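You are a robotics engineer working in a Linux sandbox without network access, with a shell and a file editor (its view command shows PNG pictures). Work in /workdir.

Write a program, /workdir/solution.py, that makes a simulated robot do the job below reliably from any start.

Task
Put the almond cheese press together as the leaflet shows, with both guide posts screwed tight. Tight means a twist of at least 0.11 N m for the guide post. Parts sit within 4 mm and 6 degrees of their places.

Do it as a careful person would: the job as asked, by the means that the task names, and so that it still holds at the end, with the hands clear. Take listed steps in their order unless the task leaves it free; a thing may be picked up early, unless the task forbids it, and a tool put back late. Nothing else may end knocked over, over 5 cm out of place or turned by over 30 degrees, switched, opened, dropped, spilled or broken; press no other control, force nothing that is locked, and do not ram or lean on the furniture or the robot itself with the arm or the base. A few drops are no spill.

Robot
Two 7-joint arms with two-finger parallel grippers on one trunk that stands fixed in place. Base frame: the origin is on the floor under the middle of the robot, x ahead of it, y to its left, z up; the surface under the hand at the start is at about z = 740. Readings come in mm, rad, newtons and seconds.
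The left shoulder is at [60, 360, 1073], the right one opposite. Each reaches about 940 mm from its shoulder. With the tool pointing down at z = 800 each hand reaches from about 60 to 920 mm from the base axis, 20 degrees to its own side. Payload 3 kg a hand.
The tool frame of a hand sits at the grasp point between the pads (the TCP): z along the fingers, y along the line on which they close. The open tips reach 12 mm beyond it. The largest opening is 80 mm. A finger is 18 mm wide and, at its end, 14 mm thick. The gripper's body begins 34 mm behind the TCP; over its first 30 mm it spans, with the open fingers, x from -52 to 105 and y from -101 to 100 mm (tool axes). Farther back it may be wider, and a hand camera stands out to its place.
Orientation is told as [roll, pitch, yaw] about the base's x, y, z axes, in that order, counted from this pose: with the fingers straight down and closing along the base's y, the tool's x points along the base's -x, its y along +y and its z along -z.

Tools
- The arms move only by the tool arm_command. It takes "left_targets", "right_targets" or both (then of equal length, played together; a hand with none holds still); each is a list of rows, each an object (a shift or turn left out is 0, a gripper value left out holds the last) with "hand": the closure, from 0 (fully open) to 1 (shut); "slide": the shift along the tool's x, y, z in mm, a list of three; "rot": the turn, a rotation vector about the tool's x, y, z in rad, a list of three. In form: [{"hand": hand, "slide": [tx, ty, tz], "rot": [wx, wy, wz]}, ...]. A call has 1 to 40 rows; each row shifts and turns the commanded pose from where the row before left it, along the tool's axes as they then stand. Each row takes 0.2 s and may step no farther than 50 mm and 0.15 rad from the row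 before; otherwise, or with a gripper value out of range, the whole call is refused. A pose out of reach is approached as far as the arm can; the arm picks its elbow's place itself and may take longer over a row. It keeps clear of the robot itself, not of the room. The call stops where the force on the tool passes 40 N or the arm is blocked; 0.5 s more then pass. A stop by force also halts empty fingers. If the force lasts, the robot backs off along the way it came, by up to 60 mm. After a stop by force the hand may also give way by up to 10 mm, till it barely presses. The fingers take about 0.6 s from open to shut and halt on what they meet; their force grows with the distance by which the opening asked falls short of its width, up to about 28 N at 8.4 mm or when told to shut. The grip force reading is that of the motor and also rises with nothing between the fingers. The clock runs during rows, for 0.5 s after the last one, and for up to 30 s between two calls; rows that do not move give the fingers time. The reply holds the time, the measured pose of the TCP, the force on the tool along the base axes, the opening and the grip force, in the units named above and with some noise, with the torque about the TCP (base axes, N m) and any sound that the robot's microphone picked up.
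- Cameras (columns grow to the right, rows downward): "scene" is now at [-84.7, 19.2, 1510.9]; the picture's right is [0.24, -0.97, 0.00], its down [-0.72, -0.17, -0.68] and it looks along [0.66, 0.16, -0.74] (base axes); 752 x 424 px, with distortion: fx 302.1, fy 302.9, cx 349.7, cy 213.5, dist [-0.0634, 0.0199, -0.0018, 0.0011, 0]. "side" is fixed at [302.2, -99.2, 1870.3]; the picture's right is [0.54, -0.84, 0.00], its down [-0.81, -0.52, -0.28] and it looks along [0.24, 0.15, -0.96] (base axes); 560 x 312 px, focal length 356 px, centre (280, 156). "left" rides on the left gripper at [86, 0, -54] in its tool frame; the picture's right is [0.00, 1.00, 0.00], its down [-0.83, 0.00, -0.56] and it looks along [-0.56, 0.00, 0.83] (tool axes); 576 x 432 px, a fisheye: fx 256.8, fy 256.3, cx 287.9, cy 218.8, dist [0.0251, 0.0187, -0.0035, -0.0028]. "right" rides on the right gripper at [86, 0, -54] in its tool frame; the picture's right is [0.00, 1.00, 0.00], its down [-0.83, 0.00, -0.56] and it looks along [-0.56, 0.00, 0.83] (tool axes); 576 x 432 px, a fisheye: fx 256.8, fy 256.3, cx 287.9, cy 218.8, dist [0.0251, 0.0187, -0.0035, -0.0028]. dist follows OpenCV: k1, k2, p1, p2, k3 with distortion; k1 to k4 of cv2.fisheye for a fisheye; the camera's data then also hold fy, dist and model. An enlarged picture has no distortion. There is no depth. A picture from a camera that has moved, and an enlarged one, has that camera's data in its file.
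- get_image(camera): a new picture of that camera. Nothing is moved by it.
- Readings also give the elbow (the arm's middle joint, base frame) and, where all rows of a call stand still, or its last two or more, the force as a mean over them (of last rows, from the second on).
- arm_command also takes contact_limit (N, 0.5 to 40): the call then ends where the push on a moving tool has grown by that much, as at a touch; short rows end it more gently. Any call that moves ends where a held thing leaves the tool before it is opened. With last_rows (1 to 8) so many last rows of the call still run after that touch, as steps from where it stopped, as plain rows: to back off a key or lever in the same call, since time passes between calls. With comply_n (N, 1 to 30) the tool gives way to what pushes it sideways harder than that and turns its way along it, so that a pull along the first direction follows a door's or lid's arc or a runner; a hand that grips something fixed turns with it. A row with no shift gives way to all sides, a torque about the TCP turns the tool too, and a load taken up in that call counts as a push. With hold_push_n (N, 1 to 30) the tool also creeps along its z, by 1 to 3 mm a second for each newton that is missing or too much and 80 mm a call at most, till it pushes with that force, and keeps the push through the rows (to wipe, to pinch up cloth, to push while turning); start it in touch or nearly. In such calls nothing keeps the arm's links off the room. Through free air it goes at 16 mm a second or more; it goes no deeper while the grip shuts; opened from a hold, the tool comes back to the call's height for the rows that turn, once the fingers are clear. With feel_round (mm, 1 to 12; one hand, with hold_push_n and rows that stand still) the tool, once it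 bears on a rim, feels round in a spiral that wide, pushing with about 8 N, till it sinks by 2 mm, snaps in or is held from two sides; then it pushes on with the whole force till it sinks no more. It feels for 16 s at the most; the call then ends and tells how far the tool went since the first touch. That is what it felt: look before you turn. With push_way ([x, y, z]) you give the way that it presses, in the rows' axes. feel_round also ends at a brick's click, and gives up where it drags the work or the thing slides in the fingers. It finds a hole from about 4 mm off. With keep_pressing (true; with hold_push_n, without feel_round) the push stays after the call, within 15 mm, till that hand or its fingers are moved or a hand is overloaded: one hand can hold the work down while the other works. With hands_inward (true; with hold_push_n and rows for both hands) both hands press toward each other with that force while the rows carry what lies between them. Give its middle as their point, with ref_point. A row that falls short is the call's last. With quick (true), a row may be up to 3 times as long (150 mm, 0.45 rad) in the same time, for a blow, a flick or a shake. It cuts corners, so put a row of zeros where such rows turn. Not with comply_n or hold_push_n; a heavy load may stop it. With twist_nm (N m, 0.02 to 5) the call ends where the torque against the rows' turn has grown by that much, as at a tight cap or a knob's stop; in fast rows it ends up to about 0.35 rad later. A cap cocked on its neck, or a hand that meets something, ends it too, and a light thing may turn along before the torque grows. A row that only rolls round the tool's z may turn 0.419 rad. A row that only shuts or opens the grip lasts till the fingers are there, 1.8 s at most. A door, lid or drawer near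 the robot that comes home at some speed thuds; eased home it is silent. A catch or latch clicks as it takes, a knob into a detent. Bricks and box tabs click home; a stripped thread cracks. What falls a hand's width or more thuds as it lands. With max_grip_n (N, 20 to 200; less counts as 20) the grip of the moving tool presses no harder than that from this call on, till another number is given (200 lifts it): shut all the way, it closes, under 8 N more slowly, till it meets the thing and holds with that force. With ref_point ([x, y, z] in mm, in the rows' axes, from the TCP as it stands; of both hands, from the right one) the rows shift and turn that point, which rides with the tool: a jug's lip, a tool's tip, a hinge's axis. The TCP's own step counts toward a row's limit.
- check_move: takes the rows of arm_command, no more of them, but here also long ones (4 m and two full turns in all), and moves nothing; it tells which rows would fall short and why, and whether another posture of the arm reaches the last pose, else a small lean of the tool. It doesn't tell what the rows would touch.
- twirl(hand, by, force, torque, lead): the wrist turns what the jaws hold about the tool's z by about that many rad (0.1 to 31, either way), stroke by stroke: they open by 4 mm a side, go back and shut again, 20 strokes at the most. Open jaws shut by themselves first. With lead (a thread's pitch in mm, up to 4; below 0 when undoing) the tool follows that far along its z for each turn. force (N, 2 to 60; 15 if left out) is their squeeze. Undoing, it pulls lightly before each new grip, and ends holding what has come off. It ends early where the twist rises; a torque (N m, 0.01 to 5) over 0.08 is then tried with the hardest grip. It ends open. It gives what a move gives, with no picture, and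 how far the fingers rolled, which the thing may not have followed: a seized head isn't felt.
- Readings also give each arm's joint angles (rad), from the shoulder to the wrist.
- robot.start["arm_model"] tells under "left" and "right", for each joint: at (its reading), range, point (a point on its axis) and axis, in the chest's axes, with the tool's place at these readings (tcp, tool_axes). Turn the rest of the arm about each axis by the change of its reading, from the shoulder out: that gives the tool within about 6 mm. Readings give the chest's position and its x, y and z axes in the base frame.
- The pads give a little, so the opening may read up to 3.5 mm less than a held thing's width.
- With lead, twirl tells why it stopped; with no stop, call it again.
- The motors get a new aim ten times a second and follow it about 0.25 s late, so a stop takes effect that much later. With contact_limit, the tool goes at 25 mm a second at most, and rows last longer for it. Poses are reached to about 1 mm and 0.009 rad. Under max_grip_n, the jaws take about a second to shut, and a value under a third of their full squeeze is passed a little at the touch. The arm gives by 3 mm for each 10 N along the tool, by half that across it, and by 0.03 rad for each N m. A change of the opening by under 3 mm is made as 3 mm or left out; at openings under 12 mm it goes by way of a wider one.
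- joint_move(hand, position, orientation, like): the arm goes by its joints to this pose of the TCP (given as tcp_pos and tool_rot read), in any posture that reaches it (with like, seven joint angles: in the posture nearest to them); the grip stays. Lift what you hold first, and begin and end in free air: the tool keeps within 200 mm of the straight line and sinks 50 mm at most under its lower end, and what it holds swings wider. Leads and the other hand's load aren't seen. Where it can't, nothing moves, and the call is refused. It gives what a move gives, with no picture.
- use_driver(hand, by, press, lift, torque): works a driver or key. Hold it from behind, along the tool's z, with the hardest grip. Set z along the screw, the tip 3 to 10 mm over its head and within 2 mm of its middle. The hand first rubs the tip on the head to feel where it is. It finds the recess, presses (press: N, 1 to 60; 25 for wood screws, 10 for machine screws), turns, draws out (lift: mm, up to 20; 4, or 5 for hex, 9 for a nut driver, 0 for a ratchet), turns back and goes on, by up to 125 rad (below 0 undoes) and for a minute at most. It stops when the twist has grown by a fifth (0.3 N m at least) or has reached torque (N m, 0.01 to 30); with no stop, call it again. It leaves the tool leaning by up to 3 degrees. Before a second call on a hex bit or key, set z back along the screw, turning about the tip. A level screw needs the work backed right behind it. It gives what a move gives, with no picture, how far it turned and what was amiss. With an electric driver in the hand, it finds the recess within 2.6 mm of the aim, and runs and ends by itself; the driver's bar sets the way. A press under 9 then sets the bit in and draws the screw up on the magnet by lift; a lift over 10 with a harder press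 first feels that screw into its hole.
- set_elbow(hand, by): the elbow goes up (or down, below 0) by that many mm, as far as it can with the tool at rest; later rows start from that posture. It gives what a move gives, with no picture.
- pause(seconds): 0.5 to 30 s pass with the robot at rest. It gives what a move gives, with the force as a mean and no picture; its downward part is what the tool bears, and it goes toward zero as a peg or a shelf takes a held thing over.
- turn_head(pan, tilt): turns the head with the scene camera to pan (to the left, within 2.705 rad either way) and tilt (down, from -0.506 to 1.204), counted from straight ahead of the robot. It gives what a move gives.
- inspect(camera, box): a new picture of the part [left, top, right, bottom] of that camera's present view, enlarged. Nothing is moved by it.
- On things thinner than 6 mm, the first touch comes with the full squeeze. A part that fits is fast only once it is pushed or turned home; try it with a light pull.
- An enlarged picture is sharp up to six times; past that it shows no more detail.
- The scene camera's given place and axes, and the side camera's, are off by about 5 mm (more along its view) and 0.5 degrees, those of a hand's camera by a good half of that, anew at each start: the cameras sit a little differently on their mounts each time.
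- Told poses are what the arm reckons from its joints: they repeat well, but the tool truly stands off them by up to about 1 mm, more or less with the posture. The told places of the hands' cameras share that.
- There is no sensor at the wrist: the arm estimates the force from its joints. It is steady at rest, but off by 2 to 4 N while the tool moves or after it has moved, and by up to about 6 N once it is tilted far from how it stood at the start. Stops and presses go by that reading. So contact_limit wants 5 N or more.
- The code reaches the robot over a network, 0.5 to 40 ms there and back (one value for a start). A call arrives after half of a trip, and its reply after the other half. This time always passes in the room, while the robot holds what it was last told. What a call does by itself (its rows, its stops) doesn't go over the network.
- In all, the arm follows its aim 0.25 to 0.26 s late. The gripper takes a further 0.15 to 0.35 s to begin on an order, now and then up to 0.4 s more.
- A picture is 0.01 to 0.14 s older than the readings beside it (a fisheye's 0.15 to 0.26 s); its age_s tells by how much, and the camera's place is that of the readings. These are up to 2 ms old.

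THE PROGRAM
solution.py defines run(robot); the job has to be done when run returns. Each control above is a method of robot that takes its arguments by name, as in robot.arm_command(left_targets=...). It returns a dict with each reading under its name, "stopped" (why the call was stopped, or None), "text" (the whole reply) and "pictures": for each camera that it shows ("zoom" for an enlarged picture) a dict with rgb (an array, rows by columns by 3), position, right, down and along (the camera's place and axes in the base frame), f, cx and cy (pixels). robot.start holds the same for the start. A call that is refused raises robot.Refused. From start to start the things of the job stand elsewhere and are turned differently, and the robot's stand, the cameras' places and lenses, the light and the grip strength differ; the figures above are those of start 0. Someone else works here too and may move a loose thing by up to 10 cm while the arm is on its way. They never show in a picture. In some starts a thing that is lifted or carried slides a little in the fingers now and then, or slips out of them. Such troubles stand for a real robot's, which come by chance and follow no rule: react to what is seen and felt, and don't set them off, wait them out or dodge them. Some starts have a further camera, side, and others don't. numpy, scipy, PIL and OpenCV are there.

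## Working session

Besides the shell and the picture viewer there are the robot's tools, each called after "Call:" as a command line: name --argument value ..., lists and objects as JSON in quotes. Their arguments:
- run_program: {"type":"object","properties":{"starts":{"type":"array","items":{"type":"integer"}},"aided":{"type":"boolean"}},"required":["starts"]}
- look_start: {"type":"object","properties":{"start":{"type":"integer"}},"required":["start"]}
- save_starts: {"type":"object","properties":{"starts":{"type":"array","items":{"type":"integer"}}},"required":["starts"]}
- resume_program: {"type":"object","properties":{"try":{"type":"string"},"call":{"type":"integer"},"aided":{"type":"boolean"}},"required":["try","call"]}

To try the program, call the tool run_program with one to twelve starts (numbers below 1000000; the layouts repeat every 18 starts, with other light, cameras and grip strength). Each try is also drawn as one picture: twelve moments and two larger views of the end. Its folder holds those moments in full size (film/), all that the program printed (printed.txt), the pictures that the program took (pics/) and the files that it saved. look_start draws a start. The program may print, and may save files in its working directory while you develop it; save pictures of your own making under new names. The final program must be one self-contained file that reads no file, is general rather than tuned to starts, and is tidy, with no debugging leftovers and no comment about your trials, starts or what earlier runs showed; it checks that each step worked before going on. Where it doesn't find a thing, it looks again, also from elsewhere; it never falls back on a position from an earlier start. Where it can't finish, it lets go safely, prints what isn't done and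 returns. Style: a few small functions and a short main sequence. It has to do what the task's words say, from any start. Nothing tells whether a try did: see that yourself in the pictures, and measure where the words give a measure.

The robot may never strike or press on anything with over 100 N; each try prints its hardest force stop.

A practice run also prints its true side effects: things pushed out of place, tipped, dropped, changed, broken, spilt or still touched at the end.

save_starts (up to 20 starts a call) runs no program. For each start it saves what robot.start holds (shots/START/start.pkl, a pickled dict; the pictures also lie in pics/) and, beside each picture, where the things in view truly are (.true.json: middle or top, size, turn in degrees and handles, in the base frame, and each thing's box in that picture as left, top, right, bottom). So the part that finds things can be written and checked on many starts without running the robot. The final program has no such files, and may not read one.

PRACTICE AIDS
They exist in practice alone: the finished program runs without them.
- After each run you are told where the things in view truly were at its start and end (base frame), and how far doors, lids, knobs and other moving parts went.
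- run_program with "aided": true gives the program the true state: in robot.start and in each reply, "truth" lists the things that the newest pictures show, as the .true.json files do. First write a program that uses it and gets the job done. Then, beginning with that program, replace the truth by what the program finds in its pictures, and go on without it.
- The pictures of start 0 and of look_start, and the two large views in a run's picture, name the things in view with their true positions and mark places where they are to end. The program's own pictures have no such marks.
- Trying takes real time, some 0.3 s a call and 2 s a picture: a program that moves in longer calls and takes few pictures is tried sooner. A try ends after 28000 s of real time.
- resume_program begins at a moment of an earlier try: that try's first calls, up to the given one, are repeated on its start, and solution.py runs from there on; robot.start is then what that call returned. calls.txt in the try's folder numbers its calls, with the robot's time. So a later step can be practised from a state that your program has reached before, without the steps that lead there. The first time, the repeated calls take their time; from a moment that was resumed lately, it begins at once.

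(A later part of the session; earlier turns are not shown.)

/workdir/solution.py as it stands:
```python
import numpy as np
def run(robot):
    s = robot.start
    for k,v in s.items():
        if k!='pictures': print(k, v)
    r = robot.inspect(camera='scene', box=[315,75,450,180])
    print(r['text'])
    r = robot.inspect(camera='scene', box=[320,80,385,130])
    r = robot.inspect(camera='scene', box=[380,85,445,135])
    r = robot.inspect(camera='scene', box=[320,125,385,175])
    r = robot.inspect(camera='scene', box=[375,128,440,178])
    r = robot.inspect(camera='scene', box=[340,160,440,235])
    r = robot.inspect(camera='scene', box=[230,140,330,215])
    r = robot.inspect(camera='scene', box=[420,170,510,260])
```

View /workdir/pics/leaf.png

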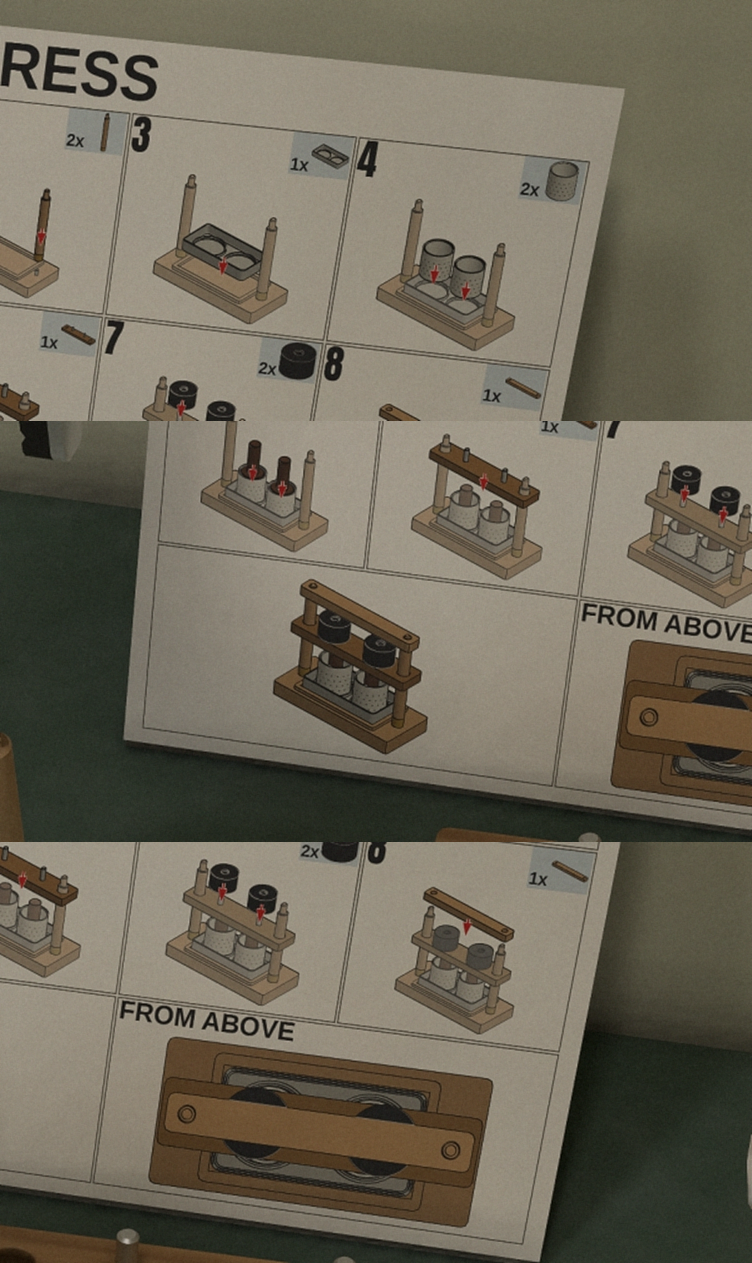

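View /workdir/pics/scenes0.png

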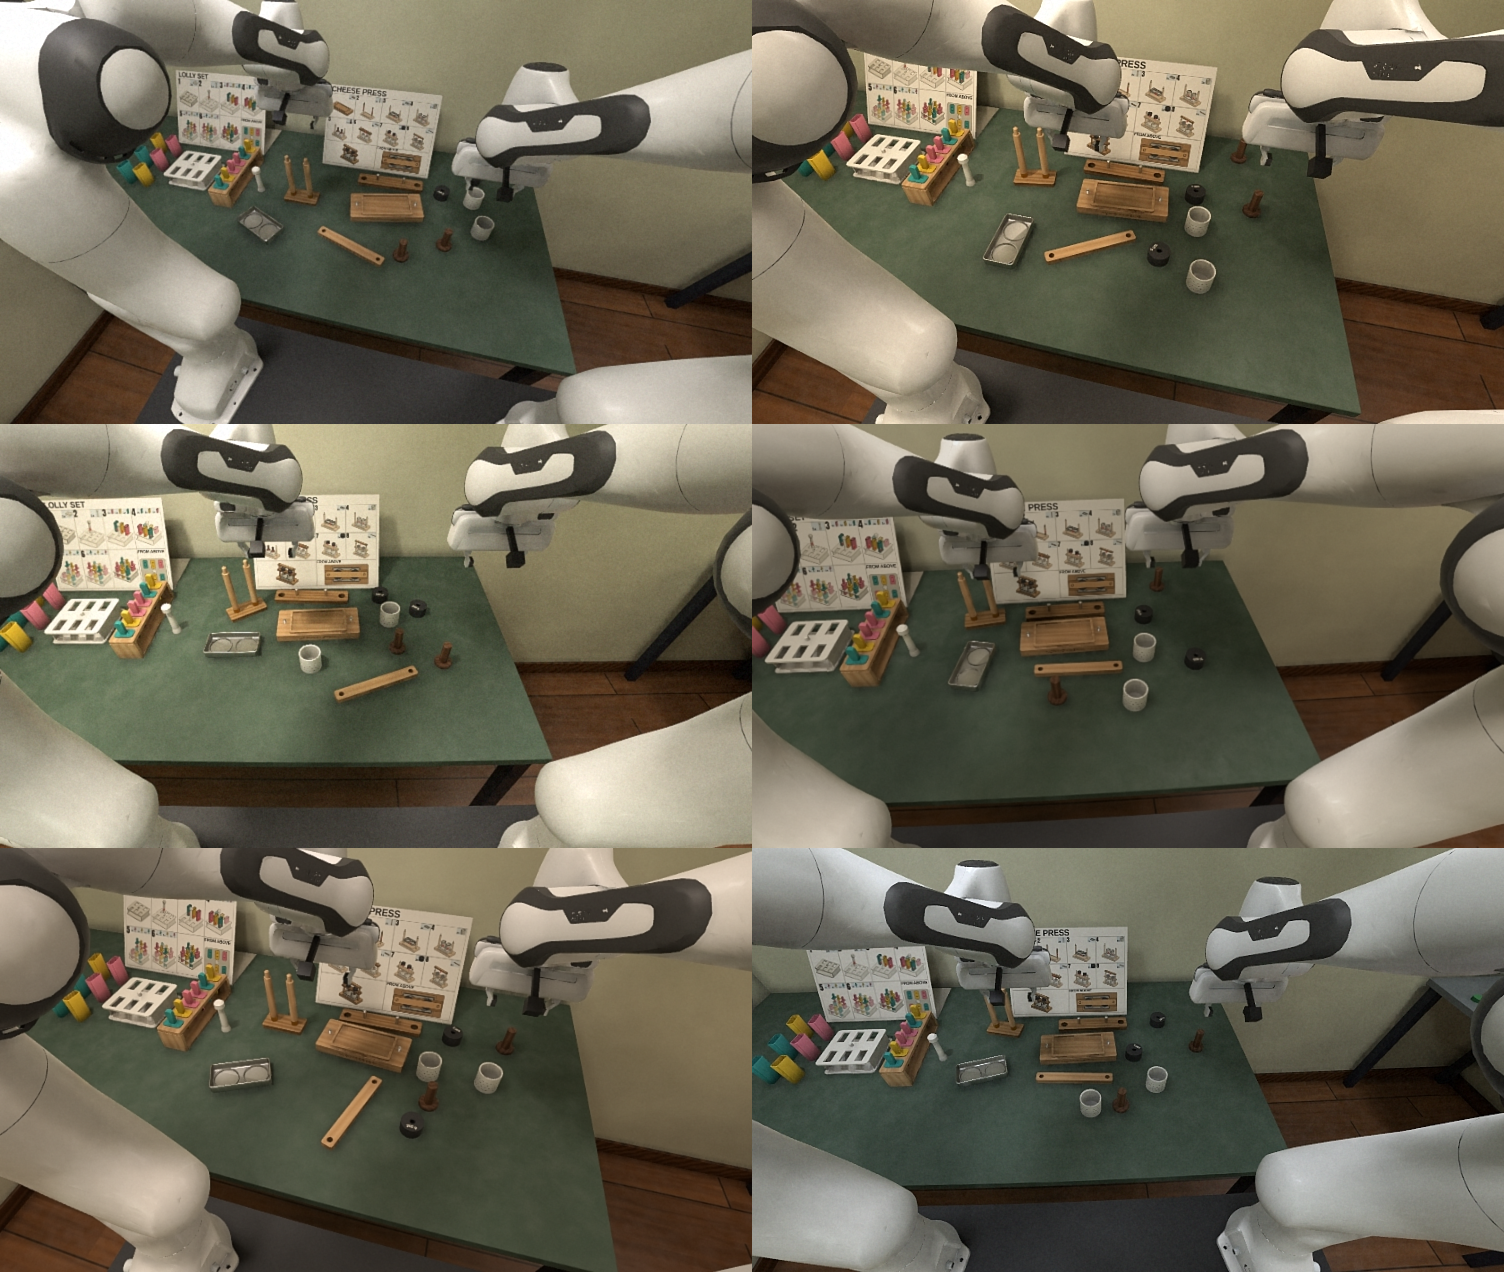

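```bash
cd /workdir; python3 -c "
from PIL import Image
o=Image.new('RGB',(501*3,283*4))
for j in range(12):
    o.paste(Image.open(f'shots/{6+j}/pics/000_scene.png').resize((501,283)),((j%3)*501,(j//3)*283))
o.save(f'pics/scenes1.png')
"; python3 - <<'EOF'
import json,pickle
for s in range(18):
    d=pickle.load(open(f'/workdir/shots/{s}/start.pkl','rb'))
    p=d['pictures']
    print(s,[ (k,p[k]['f'],p[k]['cx'],p[k]['cy'],p[k]['position']) for k in ('scene','left')], p['left']['rgb'].mean((0,1)).round())
print({k:(v if k!='rgb' else v.shape) for k,v in p['left'].items()})
print(d.keys())
EOF
```

```text
0 [('scene', 302.1, 349.7, 213.5, array([ -84.7,   19.2, 1510.9])), ('left', 256.8, 287.9, 218.8, array([ 498.8,  323. , 1131.9]))] [88. 83. 68.]
1 [('scene', 380.2, 349.7, 213.5, array([ -84.9,   18.8, 1510.6])), ('left', 256.8, 287.9, 218.8, array([ 446. ,  212.7, 1080.6]))] [110. 101.  82.]
2 [('scene', 356.6, 349.7, 213.5, array([-8.1600e+01, -7.0000e-01,  1.5121e+03])), ('left', 256.8, 287.9, 218.8, array([ 505.5,  170.1, 1129.9]))] [108. 107.  85.]
3 [('scene', 374.3, 349.7, 213.5, array([ -79.2,   -6.2, 1509.7])), ('left', 256.8, 287.9, 218.8, array([ 515.5,  191. , 1079.5]))] [95. 88. 70.]
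4 [('scene', 388.6, 349.7, 213.5, array([ -85. ,   21.2, 1511.3])), ('left', 256.8, 287.9, 218.8, array([ 437.9,  232.7, 1123.6]))] [89. 86. 68.]
5 [('scene', 316.4, 349.7, 213.5, array([ -83.7,   -3.9, 1509. ])), ('left', 256.8, 287.9, 218.8, array([ 450.4,  179.2, 1103.9]))] [80. 82. 70.]
6 [('scene', 334.1, 349.7, 213.5, array([ -82. ,   -6.1, 1511.9])), ('left', 256.8, 287.9, 218.8, array([ 436.4,  159. , 1043.1]))] [97. 99. 77.]
7 [('scene', 313.5, 349.7, 213.5, array([ -81.6,   11. , 1513.3])), ('left', 256.8, 287.9, 218.8, array([ 479.4,  317.5, 1117. ]))] [96. 90. 72.]
8 [('scene', 304.7, 349.7, 213.5, array([ -82.9,    7.4, 1510.7])), ('left', 256.8, 287.9, 218.8, array([ 548.7,  202.1, 1099.6]))] [105. 101.  87.]
9 [('scene', 337.6, 349.7, 213.5, array([ -84.1,   21.3, 1512.7])), ('left', 256.8, 287.9, 218.8, array([ 386.7,  341.3, 1087.9]))] [90. 89. 69.]
10 [('scene', 303.8, 349.7, 213.5, array([ -83.5,   12.4, 1510.7])), ('left', 256.8, 287.9, 218.8, array([ 391.6,  272.7, 1089.7]))] [90. 89. 68.]
11 [('scene', 304.1, 349.7, 213.5, array([ -82.6,   -2.7, 1510.6])), ('left', 256.8, 287.9, 218.8, array([ 444.2,  233.7, 1059.1]))] [85. 80. 64.]
12 [('scene', 289.9, 349.7, 213.5, array([ -84.1,   17.2, 1511.1])), ('left', 256.8, 287.9, 218.8, array([ 492. ,  352.9, 1132.7]))] [102.  96.  76.]
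13 [('scene', 305.7, 349.7, 213.5, array([ -85.6,   17.2, 1508.9])), ('left', 256.8, 287.9, 218.8, array([ 417.7,  265.9, 1044.1]))] [89. 89. 68.]
14 [('scene', 357.1, 349.7, 213.5, array([ -83.8,    6.7, 1509.1])), ('left', 256.8, 287.9, 218.8, array([ 433.3,  265.7, 1135.6]))] [84. 88. 72.]
15 [('scene', 380.3, 349.7, 213.5, array([ -81.8,    5.5, 1512. ])), ('left', 256.8, 287.9, 218.8, array([ 471.5,  263.6, 1071.3]))] [94. 91. 70.]
16 [('scene', 372.6, 349.7, 213.5, array([ -85.2,   14. , 1508.5])), ('left', 256.8, 287.9, 218.8, array([ 394.8,  378.9, 1119.7]))] [90. 87. 69.]
17 [('scene', 326.1, 349.7, 213.5, array([ -85. ,   11. , 1508.1])), ('left', 256.8, 287.9, 218.8, array([ 482.9,  274.2, 1143.3]))] [96. 94. 75.]
{'position': array([ 482.9,  274.2, 1143.3]), 'right': array([-2.3e-03,  1.0e+00,  7.0e-04]), 'down': array([0.8267, 0.0015, 0.5627]), 'along': array([ 0.5627,  0.0018, -0.8267]), 'f': 256.8, 'cx': 287.9, 'cy': 218.8, 'fy': 256.3, 'dist': array([ 0.0251,  0.0187, -0.0035, -0.0028]), 'model': 'fisheye', 'age_s': 0.223, 'rgb': (432, 576, 3)}
dict_keys(['stopped', 'text', 't', 'left_tcp_pos', 'left_tool_rot', 'left_contact_force', 'left_torque', 'left_grip_width', 'left_finger_force', 'left_joint angles', 'left_elbow', 'right_tcp_pos', 'right_tool_rot', 'right_contact_force', 'right_torque', 'right_grip_width', 'right_finger_force', 'right_joint angles', 'right_elbow', 'chest position', 'chest axes', 'head pan, tilt', 'pictures', 'arm_model'])
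```

View /workdir/pics/scenes1.png

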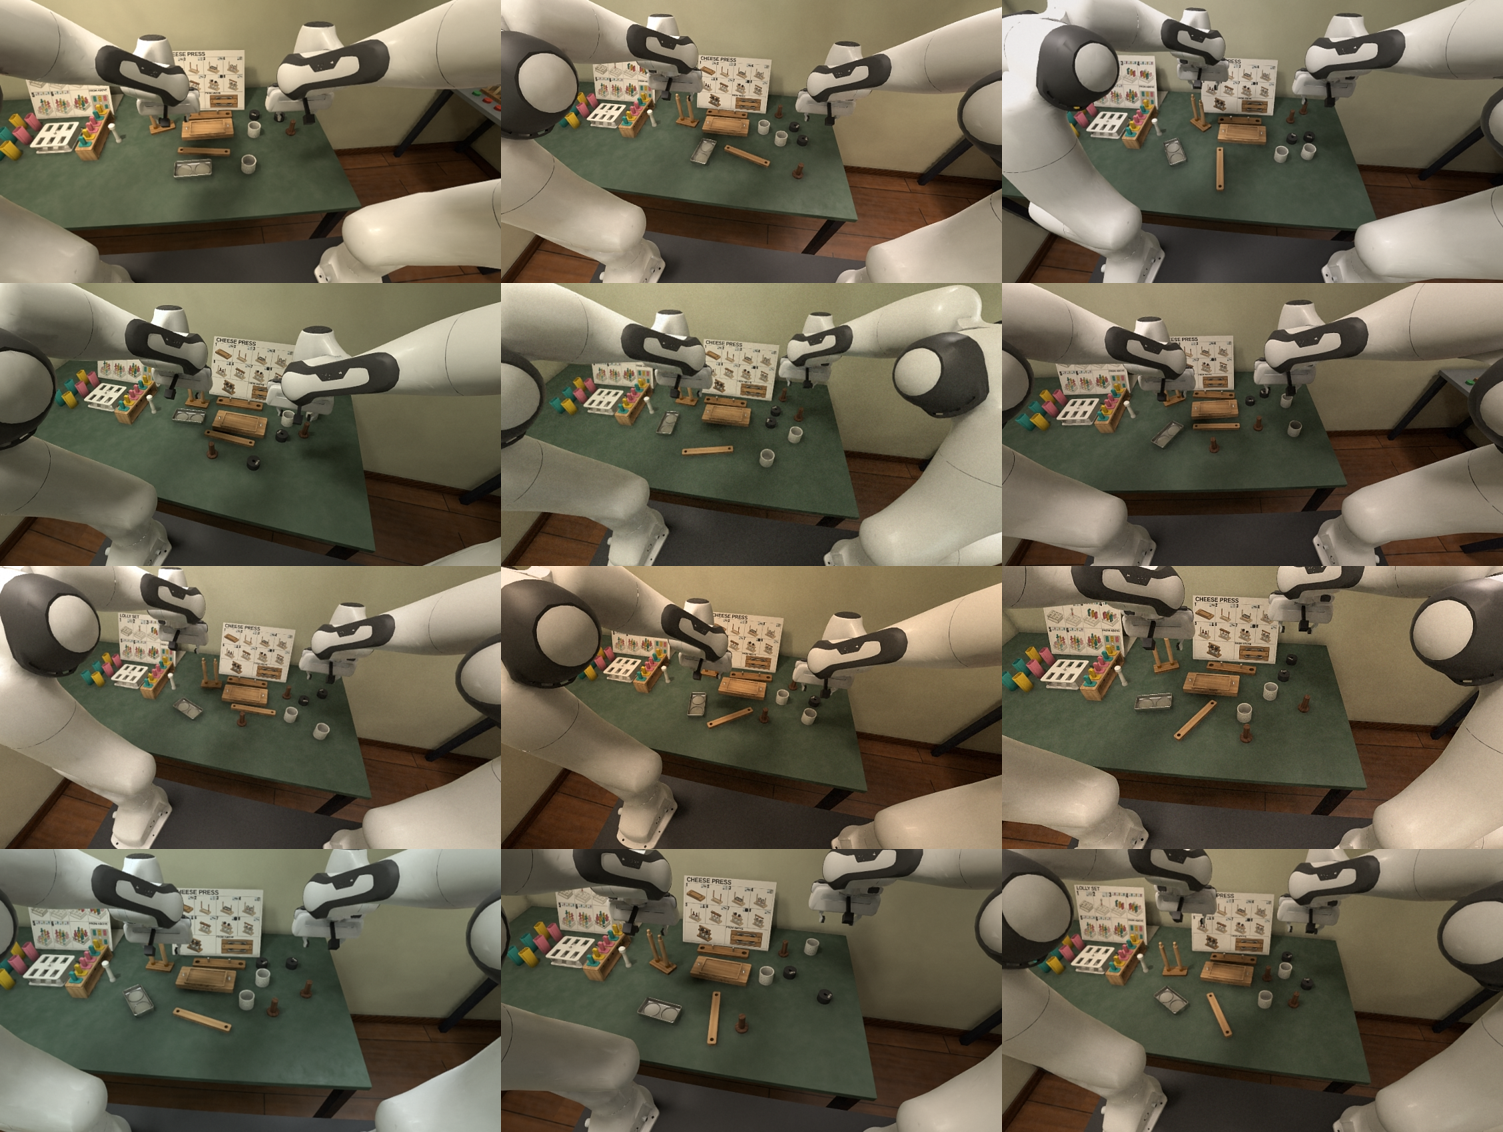

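```bash
mkdir -p /workdir/dev; cd /workdir/dev; cat > base0.py <<'EOF'
import time, pickle
import numpy as np, cv2
from scipy.spatial.transform import Rotation as Rot
R0 = np.diag([-1., 1., -1.])
def rot(rpy): return Rot.from_euler('xyz', rpy).as_matrix() @ R0
def down(yaw): return rot([0, 0, yaw])
class Arm:
    def __init__(s, robot, side, st):
        s.robot, s.side, s.st = robot, side, st
    def get(s, k): return s.st['r'][s.side + '_' + k]
    @property
    def p(s): return np.array(s.get('tcp_pos'), float)
    @property
    def R(s): return rot(s.get('tool_rot'))
    def rows(s, p, R=None, step=40, rstep=0.14):
        R = s.R if R is None else R
        d = np.array(p, float) - s.p
        w = Rot.from_matrix(s.R.T @ R).as_rotvec()
        n = int(max(1, np.ceil(np.linalg.norm(d) / step), np.ceil(np.linalg.norm(w) / rstep)))
        out, C = [], s.R
        for i in range(n):
            out.append({'slide': list(C.T @ d / n), 'rot': list(w / n)})
            C = C @ Rot.from_rotvec(w / n).as_matrix()
        return out
    def cmd(s, rows, **kw):
        t = time.time()
        r = s.robot.arm_command(**{s.side + '_targets': rows}, **kw)
        s.st['r'] = r
        print(s.side, 't=%.1f' % r['t'], 'p', s.p, s.get('tool_rot'), 'F', s.get('contact_force'), 'T', s.get('torque'), 'w', s.get('grip_width'), s.get('finger_force'), 'stop', r['stopped'], list(r.get('pictures', {})), 'q', s.get('joint angles'))
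        return r
    def move(s, p, R=None, step=40, **kw):
        return s.cmd(s.rows(p, R, step), **kw)
    def grip(s, width, **kw):
        return s.cmd([{'hand': float(np.clip(1 - width / 80, 0, 1))}], **kw)
def save(name, obj):
    pickle.dump(obj, open(name + '.pkl', 'wb'))
def T(robot, name):
    return [t for t in robot.start['truth'] if t['name'] == name]
EOF
cat > e1.py <<'EOF'
def run(robot):
    st = {'r': robot.start}
    L, R = Arm(robot, 'left', st), Arm(robot, 'right', st)
    shots = {}
    def shot(name, cam, box=None):
        r = robot.inspect(camera=cam, box=box) if box else robot.get_image(camera=cam)
        pic = list(r['pictures'].values())[0]
        shots[name] = dict(pic=pic, st={k: v for k, v in st['r'].items() if k != 'pictures'})
        print(name, list(r.keys()), r['text'], {k: v for k, v in pic.items() if k != 'rgb'}, pic['rgb'].shape)
    r = R.move([450, -330, 1000], down(0))
    print(r['text'])
    r = robot.check_move(left_targets=[{'slide': [-100, -200, 100], 'rot': [0, 0, 1.57]}, {'slide': [0, 0, 0], 'rot': [0, 0, 1.57]}, {'slide': [0, 0, 0], 'rot': [0, 0, 1.57]}])
    print(r)
    r = robot.check_move(left_targets=[{'slide': [-100, -200, 100], 'rot': [0, 0, 0.5]}])
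    print(r)
    L.move([540, 80, 960], down(0))
    shot('L1', 'left')
    shot('L1z', 'left', [192, 100, 384, 244])
    L.move([620, 63, 880], down(0))
    shot('L2', 'left')
    shot('L2z', 'left', [120, 20, 456, 272])
    L.move([620, 63, 1000], down(0))
    L.move([500, 160, 1000], down(1.57))
    shot('hand1', 'scene')
    shot('hand1z', 'scene', [290, 40, 470, 180])
    shot('hand2z', 'side', [170, 80, 330, 200])
    R.move([500, -200, 1000], rot([1.0, 0, 0]) @ Rot.from_rotvec([0, 0, -1.57]).as_matrix())
    shot('hand3', 'right')
    shot('hand3z', 'right', [192, 100, 384, 244])
    save('shots', shots)
EOF
cat base0.py e1.py > ../solution.py
```

```text
(no output)
```

Call:
run_program --starts '[0]' --aided true

```text
start 0: the program ran to its end; ended at 13 s after 17 calls; force stops 0; side effects: none; picture: runs/003_start0/film.png
truly, at the start (base frame, mm): press base middle [638.0, 63.0, 759.0], turned -77.0 degrees; drip tray middle [465.0, 455.0, 752.0], turned -114.0 degrees; cheese mould middle [604.0, -254.0, 767.0], turned -11.0 degrees; follower middle [527.0, -140.0, 777.0], turned 106.0 degrees; iron weight middle [752.0, -123.0, 755.0], turned -111.0 degrees; cheese mould middle [738.0, -231.0, 767.0], turned 41.0 degrees; follower middle [457.0, -13.0, 777.0], turned -167.0 degrees; iron weight middle [863.0, -240.0, 755.0], turned 145.0 degrees; pressing board middle [771.0, 67.0, 761.0], turned -88.0 degrees; tie bar middle [454.0, 147.0, 748.0], turned -109.0 degrees; guide post middle [626.0, 397.0, 838.0], turned -89.0 degrees; guide post middle [626.0, 333.0, 838.0], turned -89.0 degrees; peg block middle [626.0, 365.0, 754.0], turned -89.0 degrees; carrying knob middle [633.0, 530.0, 792.0], turned -90.0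 degrees; yellow stick lid middle [593.0, 630.0, 804.0], turned 0.0 degrees; teal stick lid middle [551.0, 630.0, 804.0], turned 0.0 degrees
truly, at the end (base frame, mm): press base middle [638.0, 63.0, 759.0], turned -77.0 degrees; drip tray middle [465.0, 455.0, 752.0], turned -114.0 degrees; cheese mould middle [604.0, -254.0, 767.0], turned -11.0 degrees; follower middle [527.0, -140.0, 777.0], turned 106.0 degrees; iron weight middle [752.0, -123.0, 755.0], turned -111.0 degrees; cheese mould middle [738.0, -231.0, 767.0], turned 41.0 degrees; follower middle [457.0, -13.0, 777.0], turned -167.0 degrees; iron weight middle [863.0, -240.0, 755.0], turned 145.0 degrees; pressing board middle [771.0, 67.0, 761.0], turned -88.0 degrees; tie bar middle [454.0, 147.0, 748.0], turned -109.0 degrees; guide post middle [626.0, 397.0, 838.0], turned -89.0 degrees; guide post middle [626.0, 333.0, 838.0], turned -89.0 degrees; peg block middle [626.0, 365.0, 754.0], turned -89.0 degrees; carrying knob middle [633.0, 530.0, 792.0], turned -90.0 degrees
00.8] [-0.003, -0.005, 0.0] F [-0.8, -1.0, -2.8] T [0.15, -0.24, 0.07] w 79.9 0.0 stop None [] q [0.276, 0.326, 0.232, 1.829, -0.087, 0.991, 0.543]
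left t=9.0 p [499.7 159.6 999.7] [-0.003, 0.004, 1.569] F [0.7, -2.2, -0.1] T [0.3, -0.12, -0.04] w 79.9 0.1 stop None [] q [0.291, -0.101, 0.134, 2.386, 0.019, 0.852, 1.981]
hand1 ['stopped', 'text', 'taken', 'truth', 'pictures'] taken {'position': array([ -84.7,   19.2, 1510.9]), 'right': array([ 0.236 , -0.9718,  0.    ]), 'down': array([-0.7168, -0.1741, -0.6752]), 'along': array([ 0.6561,  0.1593, -0.7377]), 'f': 302.1, 'cx': 349.7, 'cy': 213.5, 'fy': 302.9, 'dist': array([-0.0634,  0.0199, -0.0018,  0.0011,  0.    ]), 'model': 'radial', 'age_s': 0.045} (424, 752, 3)
hand1z ['stopped', 'text', '2.93 times; it has an f, cx and cy of its own', 'truth', 'pictures'] 2.93 times; it has an f, cx and cy of its own {'position': array([ -84.7,   19.2, 1510.9]), 'right': array([ 0.236 , -0.9718,  0.    ]), 'down': array([-0.7168, -0.1741, -0.6752]), 'along': array([ 0.6561,  0.1593, -0.7377]), 'f': 884.8, 'cx': 285.0, 'cy': 518.5, 'age_s': 0.038} (421, 752, 3)
hand2z ['stopped', 'text', '2.60 times; it has an f, cx and cy of its own', 'truth', 'pictures'] 2.60 times; it has an f, cx and cy of its own {'position': array([ 302.2,  -99.2, 1870.3]), 'right': array([ 0.5383, -0.8428,  0.    ]), 'down': array([-0.8082, -0.5163, -0.2832]), 'along': array([ 0.2387,  0.1525, -0.9591]), 'f': 925.9, 'cx': 358.0, 'cy': 197.6, 'age_s': 0.037} (312, 560, 3)
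right t=12.5 p [ 500.3 -199.7  999.3] [0.002, -0.996, 1.571] F [2.5, -1.3, -0.9] T [0.43, 0.2, 0.05] w 79.9 0.0 stop None [] q [1.318, -0.241, -1.232, 2.506, 1.033, 0.937, -2.225]
hand3 ['stopped', 'text', 'taken', 'truth', 'pictures'] taken {'position': array([ 500.8, -291.7,  955.9]), 'right': array([-1.0e+00, -7.0e-04,  1.1e-03]), 'down': array([ 0.0011, -0.0234,  0.9997]), 'along': array([-7.000e-04,  9.997e-01,  2.340e-02]), 'f': 256.8, 'cx': 287.9, 'cy': 218.8, 'fy': 256.3, 'dist': array([ 0.0251,  0.0187, -0.0035, -0.0028]), 'model': 'fisheye', 'age_s': 0.223} (432, 576, 3)
hand3z ['stopped', 'text', '2.68 times; it has an f, cx and cy of its own', 'truth', 'pictures'] 2.68 times; it has an f, cx and cy of its own {'position': array([ 501. , -291.8,  955.9]), 'right': array([-1.0e+00, -2.0e-04,  1.3e-03]), 'down': array([ 0.0013, -0.0234,  0.9997]), 'along': array([-1.000e-04,  9.997e-01,  2.340e-02]), 'f': 687.0, 'cx': 287.5, 'cy': 431.2, 'age_s': 0.206} (576, 576, 3)
```

```bash
cd /workdir; d=$(ls -d runs/* | tail -1); ls $d $d/pics; cat $d/printed.txt | cut -c1-900; cat $d/calls.txt
```

```text
runs/003_start0:
calls.txt
film
film.png
pics
printed.txt
shots.pkl
solution.py

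runs/003_start0/pics:
000_left.json
000_left.png
000_right.json
000_right.png
000_scene.json
000_scene.png
000_side.json
000_side.png
005_left.json
005_left.png
006_zoom.json
006_zoom.png
008_left.json
008_left.png
009_zoom.json
009_zoom.png
013_scene.json
013_scene.png
014_zoom.json
014_zoom.png
015_zoom.json
015_zoom.png
017_right.json
017_right.png
018_zoom.json
018_zoom.png
right t=1.4 p [ 449.8 -329.7 1000.3] [0.004, -0.002, 0.0] F [2.3, 0.9, -0.5] T [-0.08, 0.35, 0.0] w 79.9 0.1 stop None [] q [0.152, -0.382, -0.077, 2.669, -0.035, 0.852, 0.103]
t: 1.4
left_tcp_pos: [584.1, 323.4, 1077.7]
left_tool_rot: [0.0, 0.0, 0.0]
left_contact_force: [-0.5, -1.4, -1.9]
left_torque: [0.09, -0.14, 0.15]
left_grip_width: 79.9
left_finger_force: 0.0
left_joint angles: [0.037, -0.07, 0.031, 2.135, 0.002, 1.077, 0.068]
left_elbow: [119.9, 355.0, 1393.9]
right_tcp_pos: [449.8, -329.7, 1000.3]
right_tool_rot: [0.004, -0.002, 0.0]
right_contact_force: [2.3, 0.9, -0.5]
right_torque: [-0.08, 0.35, 0.0]
right_grip_width: 79.9
right_finger_force: 0.1
right_joint angles: [0.152, -0.382, -0.077, 2.669, -0.035, 0.852, 0.103]
right_elbow: [20.0, -373.0, 1396.9]
right joints allow a turn about the tool's z of: [2.094, -4.538]
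chest position: [0.1, 0.3, 1073.1]
chest axes: [[1.0, -0.0001, 0.0], [0.0001, 1.0, -0.0001], [0.0, 0.0001, 1.0]]
head pan, tilt: [0.237, 0.829]
{'stopped': None, 'text': 'left hand would fall short: row 3 (row 3: joint 7 at its end (1 is at the shoulder); short by 0.0 mm and 0.07 rad; another posture of the arm reaches the last pose)', 'left hand would fall short': 'row 3 (row 3: joint 7 at its end (1 is at the shoulder); short by 0.0 mm and 0.07 rad; another posture of the arm reaches the last pose)', 'truth': [{'name': 'press base', 'centre': [638.0, 63.0, 759.0], 'size': [244.0, 112.0, 39.0], 'yaw': -77.0, 'tilt': 0, 'foot_top_z': [740.0, 779.0]}, {'name': 'drip tray', 'centre': [465.0, 455.0, 752.0], 'size': [153.0, 79.0, 24.0], 'yaw': -114.0, 'tilt': 0, 'foot_top_z': [740.0, 764.0]}, {'name': 'cheese mould', 'centre': [604.0, -254.0, 767.0], 'size': [58.0, 58.0, 55.0], 'yaw': -11.0, 'tilt': 0, 'foot_top_z': [740.0, 795.0]}, {'name': 'follower', 'centre': [527.0, -140.0, 777.0], 'size': [49.0, 49.0, 75.0], 'yaw': 106.0, 'til
{'stopped': None, 'text': 'every row is in reach', 'every row is in reach': '', 'truth': [{'name': 'press base', 'centre': [638.0, 63.0, 759.0], 'size': [244.0, 112.0, 39.0], 'yaw': -77.0, 'tilt': 0, 'foot_top_z': [740.0, 779.0]}, {'name': 'drip tray', 'centre': [465.0, 455.0, 752.0], 'size': [153.0, 79.0, 24.0], 'yaw': -114.0, 'tilt': 0, 'foot_top_z': [740.0, 764.0]}, {'name': 'cheese mould', 'centre': [604.0, -254.0, 767.0], 'size': [58.0, 58.0, 55.0], 'yaw': -11.0, 'tilt': 0, 'foot_top_z': [740.0, 795.0]}, {'name': 'follower', 'centre': [527.0, -140.0, 777.0], 'size': [49.0, 49.0, 75.0], 'yaw': 106.0, 'tilt': 0, 'foot_top_z': [740.0, 815.0]}, {'name': 'iron weight', 'centre': [752.0, -123.0, 755.0], 'size': [54.0, 54.0, 31.0], 'yaw': -111.0, 'tilt':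 0, 'foot_top_z': [740.0, 771.0]}, {'name': 'cheese mould', 'centre': [738.0, -231.0, 767.0], 'size': [58.0, 58.0, 55.0], 'yaw': 41.0, 'ti
left t=3.4 p [539.3  79.5 959.4] [0.004, 0.0, 0.0] F [0.4, -0.3, -1.1] T [0.13, -0.03, 0.01] w 79.9 0.2 stop None [] q [0.279, 0.169, 0.257, 2.168, -0.063, 0.813, 0.574]
L1 ['stopped', 'text', 'taken', 'truth', 'pictures'] taken {'position': array([ 454.3,   79.2, 1013.9]), 'right': array([1.0e-04, 1.0e+00, 2.7e-03]), 'down': array([ 0.8265, -0.0016,  0.5629]), 'along': array([ 0.5629,  0.0021, -0.8265]), 'f': 256.8, 'cx': 287.9, 'cy': 218.8, 'fy': 256.3, 'dist': array([ 0.0251,  0.0187, -0.0035, -0.0028]), 'model': 'fisheye', 'age_s': 0.188} (432, 576, 3)
L1z ['stopped', 'text', '2.68 times; it has an f, cx and cy of its own', 'truth', 'pictures'] 2.68 times; it has an f, cx and cy of its own {'position': array([ 454.4,   79.1, 1013.9]), 'right': array([5.0e-04, 1.0e+00, 2.3e-03]), 'down': array([ 0.8266, -0.0018,  0.5627]), 'along': array([ 0.5627,  0.0016, -0.8266]), 'f': 687.0, 'cx': 287.5, 'cy': 431.2, 'age_s': 0.195} (576, 576, 3)
left t=4.6 p [620.5  62.5 880.4] [-0.002, 0.004, 0.0] F [0.1, -0.8, -0.8] T [0.11, -0.09, 0.13] w 79.9 0.0 stop None [] q [0.293, 0.51, 0.206, 1.885, -0.141, 0.764, 0.578]
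L2 ['stopped', 'text', 'taken', 'truth', 'pictures'] taken {'position': array([535.5,  62.6, 935.3]), 'right': array([ 6.0e-04,  1.0e+00, -1.3e-03]), 'down': array([8.286e-01, 2.000e-04, 5.599e-01]), 'along': array([ 0.5599, -0.0013, -0.8286]), 'f': 256.8, 'cx': 287.9, 'cy': 218.8, 'fy': 256.3, 'dist': array([ 0.0251,  0.0187, -0.0035, -0.0028]), 'model': 'fisheye', 'age_s': 0.195} (432, 576, 3)
L2z ['stopped', 'text', '1.17 times; it has an f, cx and cy of its own', 'truth', 'pictures'] 1.17 times; it has an f, cx and cy of its own {'position': array([535.6,  62.7, 935. ]), 'right': array([ 4.0e-04,  1.0e+00, -1.4e-03]), 'down': array([8.286e-01, 4.000e-04, 5.600e-01]), 'along': array([ 0.56  , -0.0013, -0.8286]), 'f': 299.9, 'cx': 287.6, 'cy': 422.3, 'age_s': 0.168} (576, 576, 3)
left t=6.0 p [ 619.7   63.8 1000.8] [-0.003, -0.005, 0.0] F [-0.8, -1.0, -2.8] T [0.15, -0.24, 0.07] w 79.9 0.0 stop None [] q [0.276, 0.326, 0.232, 1.829, -0.087, 0.991, 0.543]
left t=9.0 p [499.7 159.6 999.7] [-0.003, 0.004, 1.569] F [0.7, -2.2, -0.1] T [0.3, -0.12, -0.04] w 79.9 0.1 stop None [] q [0.291, -0.101, 0.134, 2.386, 0.019, 0.852, 1.981]
hand1 ['stopped', 'text', 'taken', 'truth', 'pictures'] taken {'position': array([ -84.7,   19.2, 1510.9]), 'right': array([ 0.236 , -0.9718,  0.    ]), 'down': array([-0.7168, -0.1741, -0.6752]), 'along': array([ 0.6561,  0.1593, -0.7377]), 'f': 302.1, 'cx': 349.7, 'cy': 213.5, 'fy': 302.9, 'dist': array([-0.0634,  0.0199, -0.0018,  0.0011,  0.    ]), 'model': 'radial', 'age_s': 0.045} (424, 752, 3)
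hand1z ['stopped', 'text', '2.93 times; it has an f, cx and cy of its own', 'truth', 'pictures'] 2.93 times; it has an f, cx and cy of its own {'position': array([ -84.7,   19.2, 1510.9]), 'right': array([ 0.236 , -0.9718,  0.    ]), 'down': array([-0.7168, -0.1741, -0.6752]), 'along': array([ 0.6561,  0.1593, -0.7377]), 'f': 884.8, 'cx': 285.0, 'cy': 518.5, 'age_s': 0.038} (421, 752, 3)
hand2z ['stopped', 'text', '2.60 times; it has an f, cx and cy of its own', 'truth', 'pictures'] 2.60 times; it has an f, cx and cy of its own {'position': array([ 302.2,  -99.2, 1870.3]), 'right': array([ 0.5383, -0.8428,  0.    ]), 'down': array([-0.8082, -0.5163, -0.2832]), 'along': array([ 0.2387,  0.1525, -0.9591]), 'f': 925.9, 'cx': 358.0, 'cy': 197.6, 'age_s': 0.037} (312, 560, 3)
right t=12.5 p [ 500.3 -199.7  999.3] [0.002, -0.996, 1.571] F [2.5, -1.3, -0.9] T [0.43, 0.2, 0.05] w 79.9 0.0 stop None [] q [1.318, -0.241, -1.232, 2.506, 1.033, 0.937, -2.225]
hand3 ['stopped', 'text', 'taken', 'truth', 'pictures'] taken {'position': array([ 500.8, -291.7,  955.9]), 'right': array([-1.0e+00, -7.0e-04,  1.1e-03]), 'down': array([ 0.0011, -0.0234,  0.9997]), 'along': array([-7.000e-04,  9.997e-01,  2.340e-02]), 'f': 256.8, 'cx': 287.9, 'cy': 218.8, 'fy': 256.3, 'dist': array([ 0.0251,  0.0187, -0.0035, -0.0028]), 'model': 'fisheye', 'age_s': 0.223} (432, 576, 3)
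hand3z ['stopped', 'text', '2.68 times; it has an f, cx and cy of its own', 'truth', 'pictures'] 2.68 times; it has an f, cx and cy of its own {'position': array([ 501. , -291.8,  955.9]), 'right': array([-1.0e+00, -2.0e-04,  1.3e-03]), 'down': array([ 0.0013, -0.0234,  0.9997]), 'along': array([-1.000e-04,  9.997e-01,  2.340e-02]), 'f': 687.0, 'cx': 287.5, 'cy': 431.2, 'age_s': 0.206} (576, 576, 3)
1 1.4 s arm_command
2 1.4 s check_move
3 1.4 s check_move
4 3.4 s arm_command
5 3.4 s get_image
6 3.5 s inspect
7 4.6 s arm_command
8 4.7 s get_image
9 4.7 s inspect
10 6.0 s arm_command
11 9.0 s arm_command
12 9.0 s get_image
13 9.1 s inspect
14 9.1 s inspect
15 12.5 s arm_command
16 12.5 s get_image
17 12.6 s inspect
```

```bash
cd /workdir; cat > dev/mont.py <<'EOF'
import sys
from PIL import Image
# usage: mont.py out cols scale files...
out, cols, sc = sys.argv[1], int(sys.argv[2]), float(sys.argv[3])
ims=[Image.open(f).convert('RGB') for f in sys.argv[4:]]
ims=[i.resize((int(i.width*sc),int(i.height*sc))) for i in ims]
W=max(i.width for i in ims);H=max(i.height for i in ims)
rows=(len(ims)+cols-1)//cols
o=Image.new('RGB',(W*cols,H*rows))
for j,i in enumerate(ims): o.paste(i,((j%cols)*W,(j//cols)*H))
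o.save(out)
EOF
cd runs/003_start0/pics; python3 ../../../dev/mont.py /workdir/pics/m.png 3 0.9 005_left.png 006_zoom.png 008_left.png 014_zoom.png 017_right.png 018_zoom.png
```

```text
(no output)
```

View /workdir/pics/m.png

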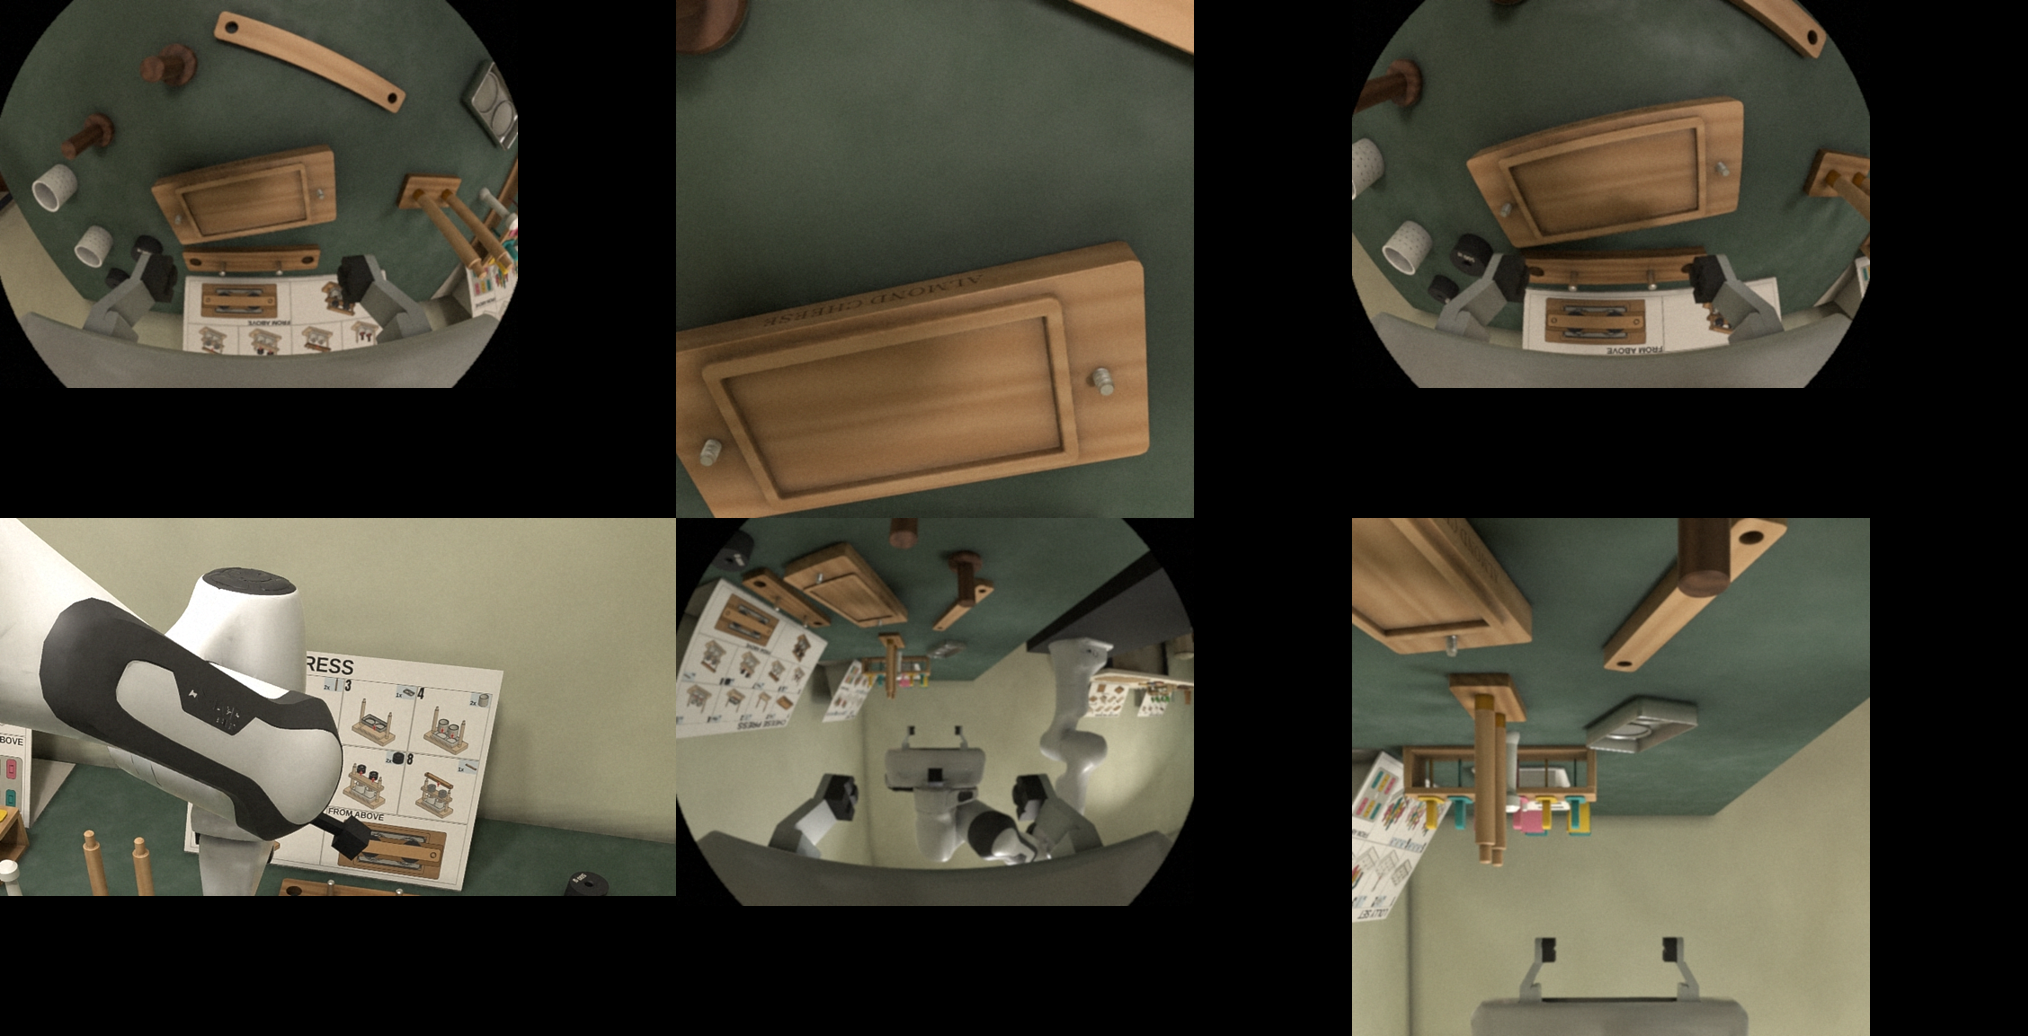

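```bash
cd /workdir/dev; cat >> base0.py <<'EOF'
LOG = open('log.txt', 'w')
def print(*a):
    LOG.write(' '.join(str(x) for x in a) + '\n'); LOG.flush()
CAM_P = np.array([86., 0, -54])
def project(pic, P):
    P = np.atleast_2d(P) - pic['position']
    x, y, z = P @ pic['right'], P @ pic['down'], P @ pic['along']
    if pic.get('model') == 'fisheye':
        r = np.hypot(x, y) + 1e-9; th = np.arctan2(r, z); k = pic['dist']
        s = th * (1 + k[0]*th**2 + k[1]*th**4 + k[2]*th**6 + k[3]*th**8) / r
        x, y = x*s, y*s
    else:
        x, y = x/z, y/z
        if 'dist' in pic:
            k1, k2, p1, p2, k3 = pic['dist']; r2 = x*x+y*y; s = 1+k1*r2+k2*r2**2+k3*r2**3
            x, y = x*s+2*p1*x*y+p2*(r2+2*x*x), y*s+p1*(r2+2*y*y)+2*p2*x*y
    return np.c_[pic['f']*x+pic['cx'], pic.get('fy', pic['f'])*y+pic['cy']]
def campic(arm):
    p0 = dict(arm.robot.start['pictures'][arm.side]); R = arm.R
    p0.update(position=arm.p + R @ CAM_P, right=R[:, 1], down=R @ [-0.8268, 0, -0.5625], along=R @ [-0.5625, 0, 0.8268])
    return p0
def zoom(arm, P, rad):
    c = campic(arm); u = project(c, P)[0]; h = max(8, 257 * rad / np.linalg.norm(np.array(P) - c['position']))
    box = [int(max(0, u[0]-h)), int(max(0, u[1]-h)), int(min(576, u[0]+h)), int(min(432, u[1]+h))]
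    return arm.robot.inspect(camera=arm.side, box=box)['pictures']['zoom']
EOF
cat > e2.py <<'EOF'
def run(robot):
    st = {'r': robot.start}
    L, R = Arm(robot, 'left', st), Arm(robot, 'right', st)
    shots = {}
    def shot(name, arm, P, rad):
        pic = zoom(arm, P, rad)
        shots[name] = dict(pic=pic, side=arm.side, p=arm.p, R=arm.R)
        print(name, pic['f'])
    def views(name, arm, P, rad, h, yaws, ahead=(20,)):
        for yaw in yaws:
          for a in ahead:
            # camera is 'a' mm short of the point
            D = down(yaw)
            p = np.array([P[0], P[1], h]) - D @ [86 + a, 0, 0]
            arm.move(p, D); arm.cmd([{}])
            shot('%s_%.1f_%d' % (name, yaw, a), arm, P, rad)
    L.move([450, 420, 1000], down(0))
    views('weight', R, [752, -123, 760], 45, 860, [0, 0.8, -0.8], (60,))
    views('mould', R, [604, -254, 770], 55, 880, [0, 1.2], (10, 110))
    views('follower', R, [527, -140, 775], 55, 880, [0, 1.2], (30, 130))
    views('bar', R, [454, 147, 750], 125, 900, [0, -1.2], (60,))
    views('base', R, [638, 63, 765], 130, 920, [0, 0.9, -0.9], (80,))
    views('stud', R, [660, -34, 770], 30, 850, [0, -1.2], (90,))
    views('board', R, [771, 67, 760], 125, 900, [0], (90, 200))
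    views('boardend', R, [773, 0, 760], 55, 860, [0], (90, 150))
    R.move([450, -300, 1000], down(0))
    views('tray', L, [465, 455, 750], 90, 880, [0, -1.0, 1.0], (30,))
    views('tray', L, [465, 455, 750], 90, 880, [0], (130,))
    L.move([450, 400, 1000], down(0))
    views('post', L, [626, 333, 915], 25, 980, [0, -1.0], (40, 130))
    views('posts', L, [626, 365, 840], 100, 950, [0], (220,))
    L.move([500, 160, 1000], down(0))
    R.move([500, -150, 1000], down(0))
    R.move([500, -150, 1050], rot([1.0, 0, 0]) @ Rot.from_rotvec([0, 0, -1.57]).as_matrix())
    shot('handside', R, L.p + [0, 0, 70], 130)
    L.move([500, 160, 1000], down(1.57))
    shot('handfront', R, L.p + [0, 0, 70], 130)
    L.move([500, 160, 1000], down(0))
    L.move([500, 160, 1000], down(-1.57))
    shot('handback', R, L.p + [0, 0, 70], 130)
    shot('finger', R, L.p + [0, 0, 10], 65)
    shot('leaflet', R, [870, 60, 870], 170)
    shots['Lp'] = L.p
    save('shots', shots)
EOF
cat base0.py e2.py > ../solution.py
```

```text
(no output)
```

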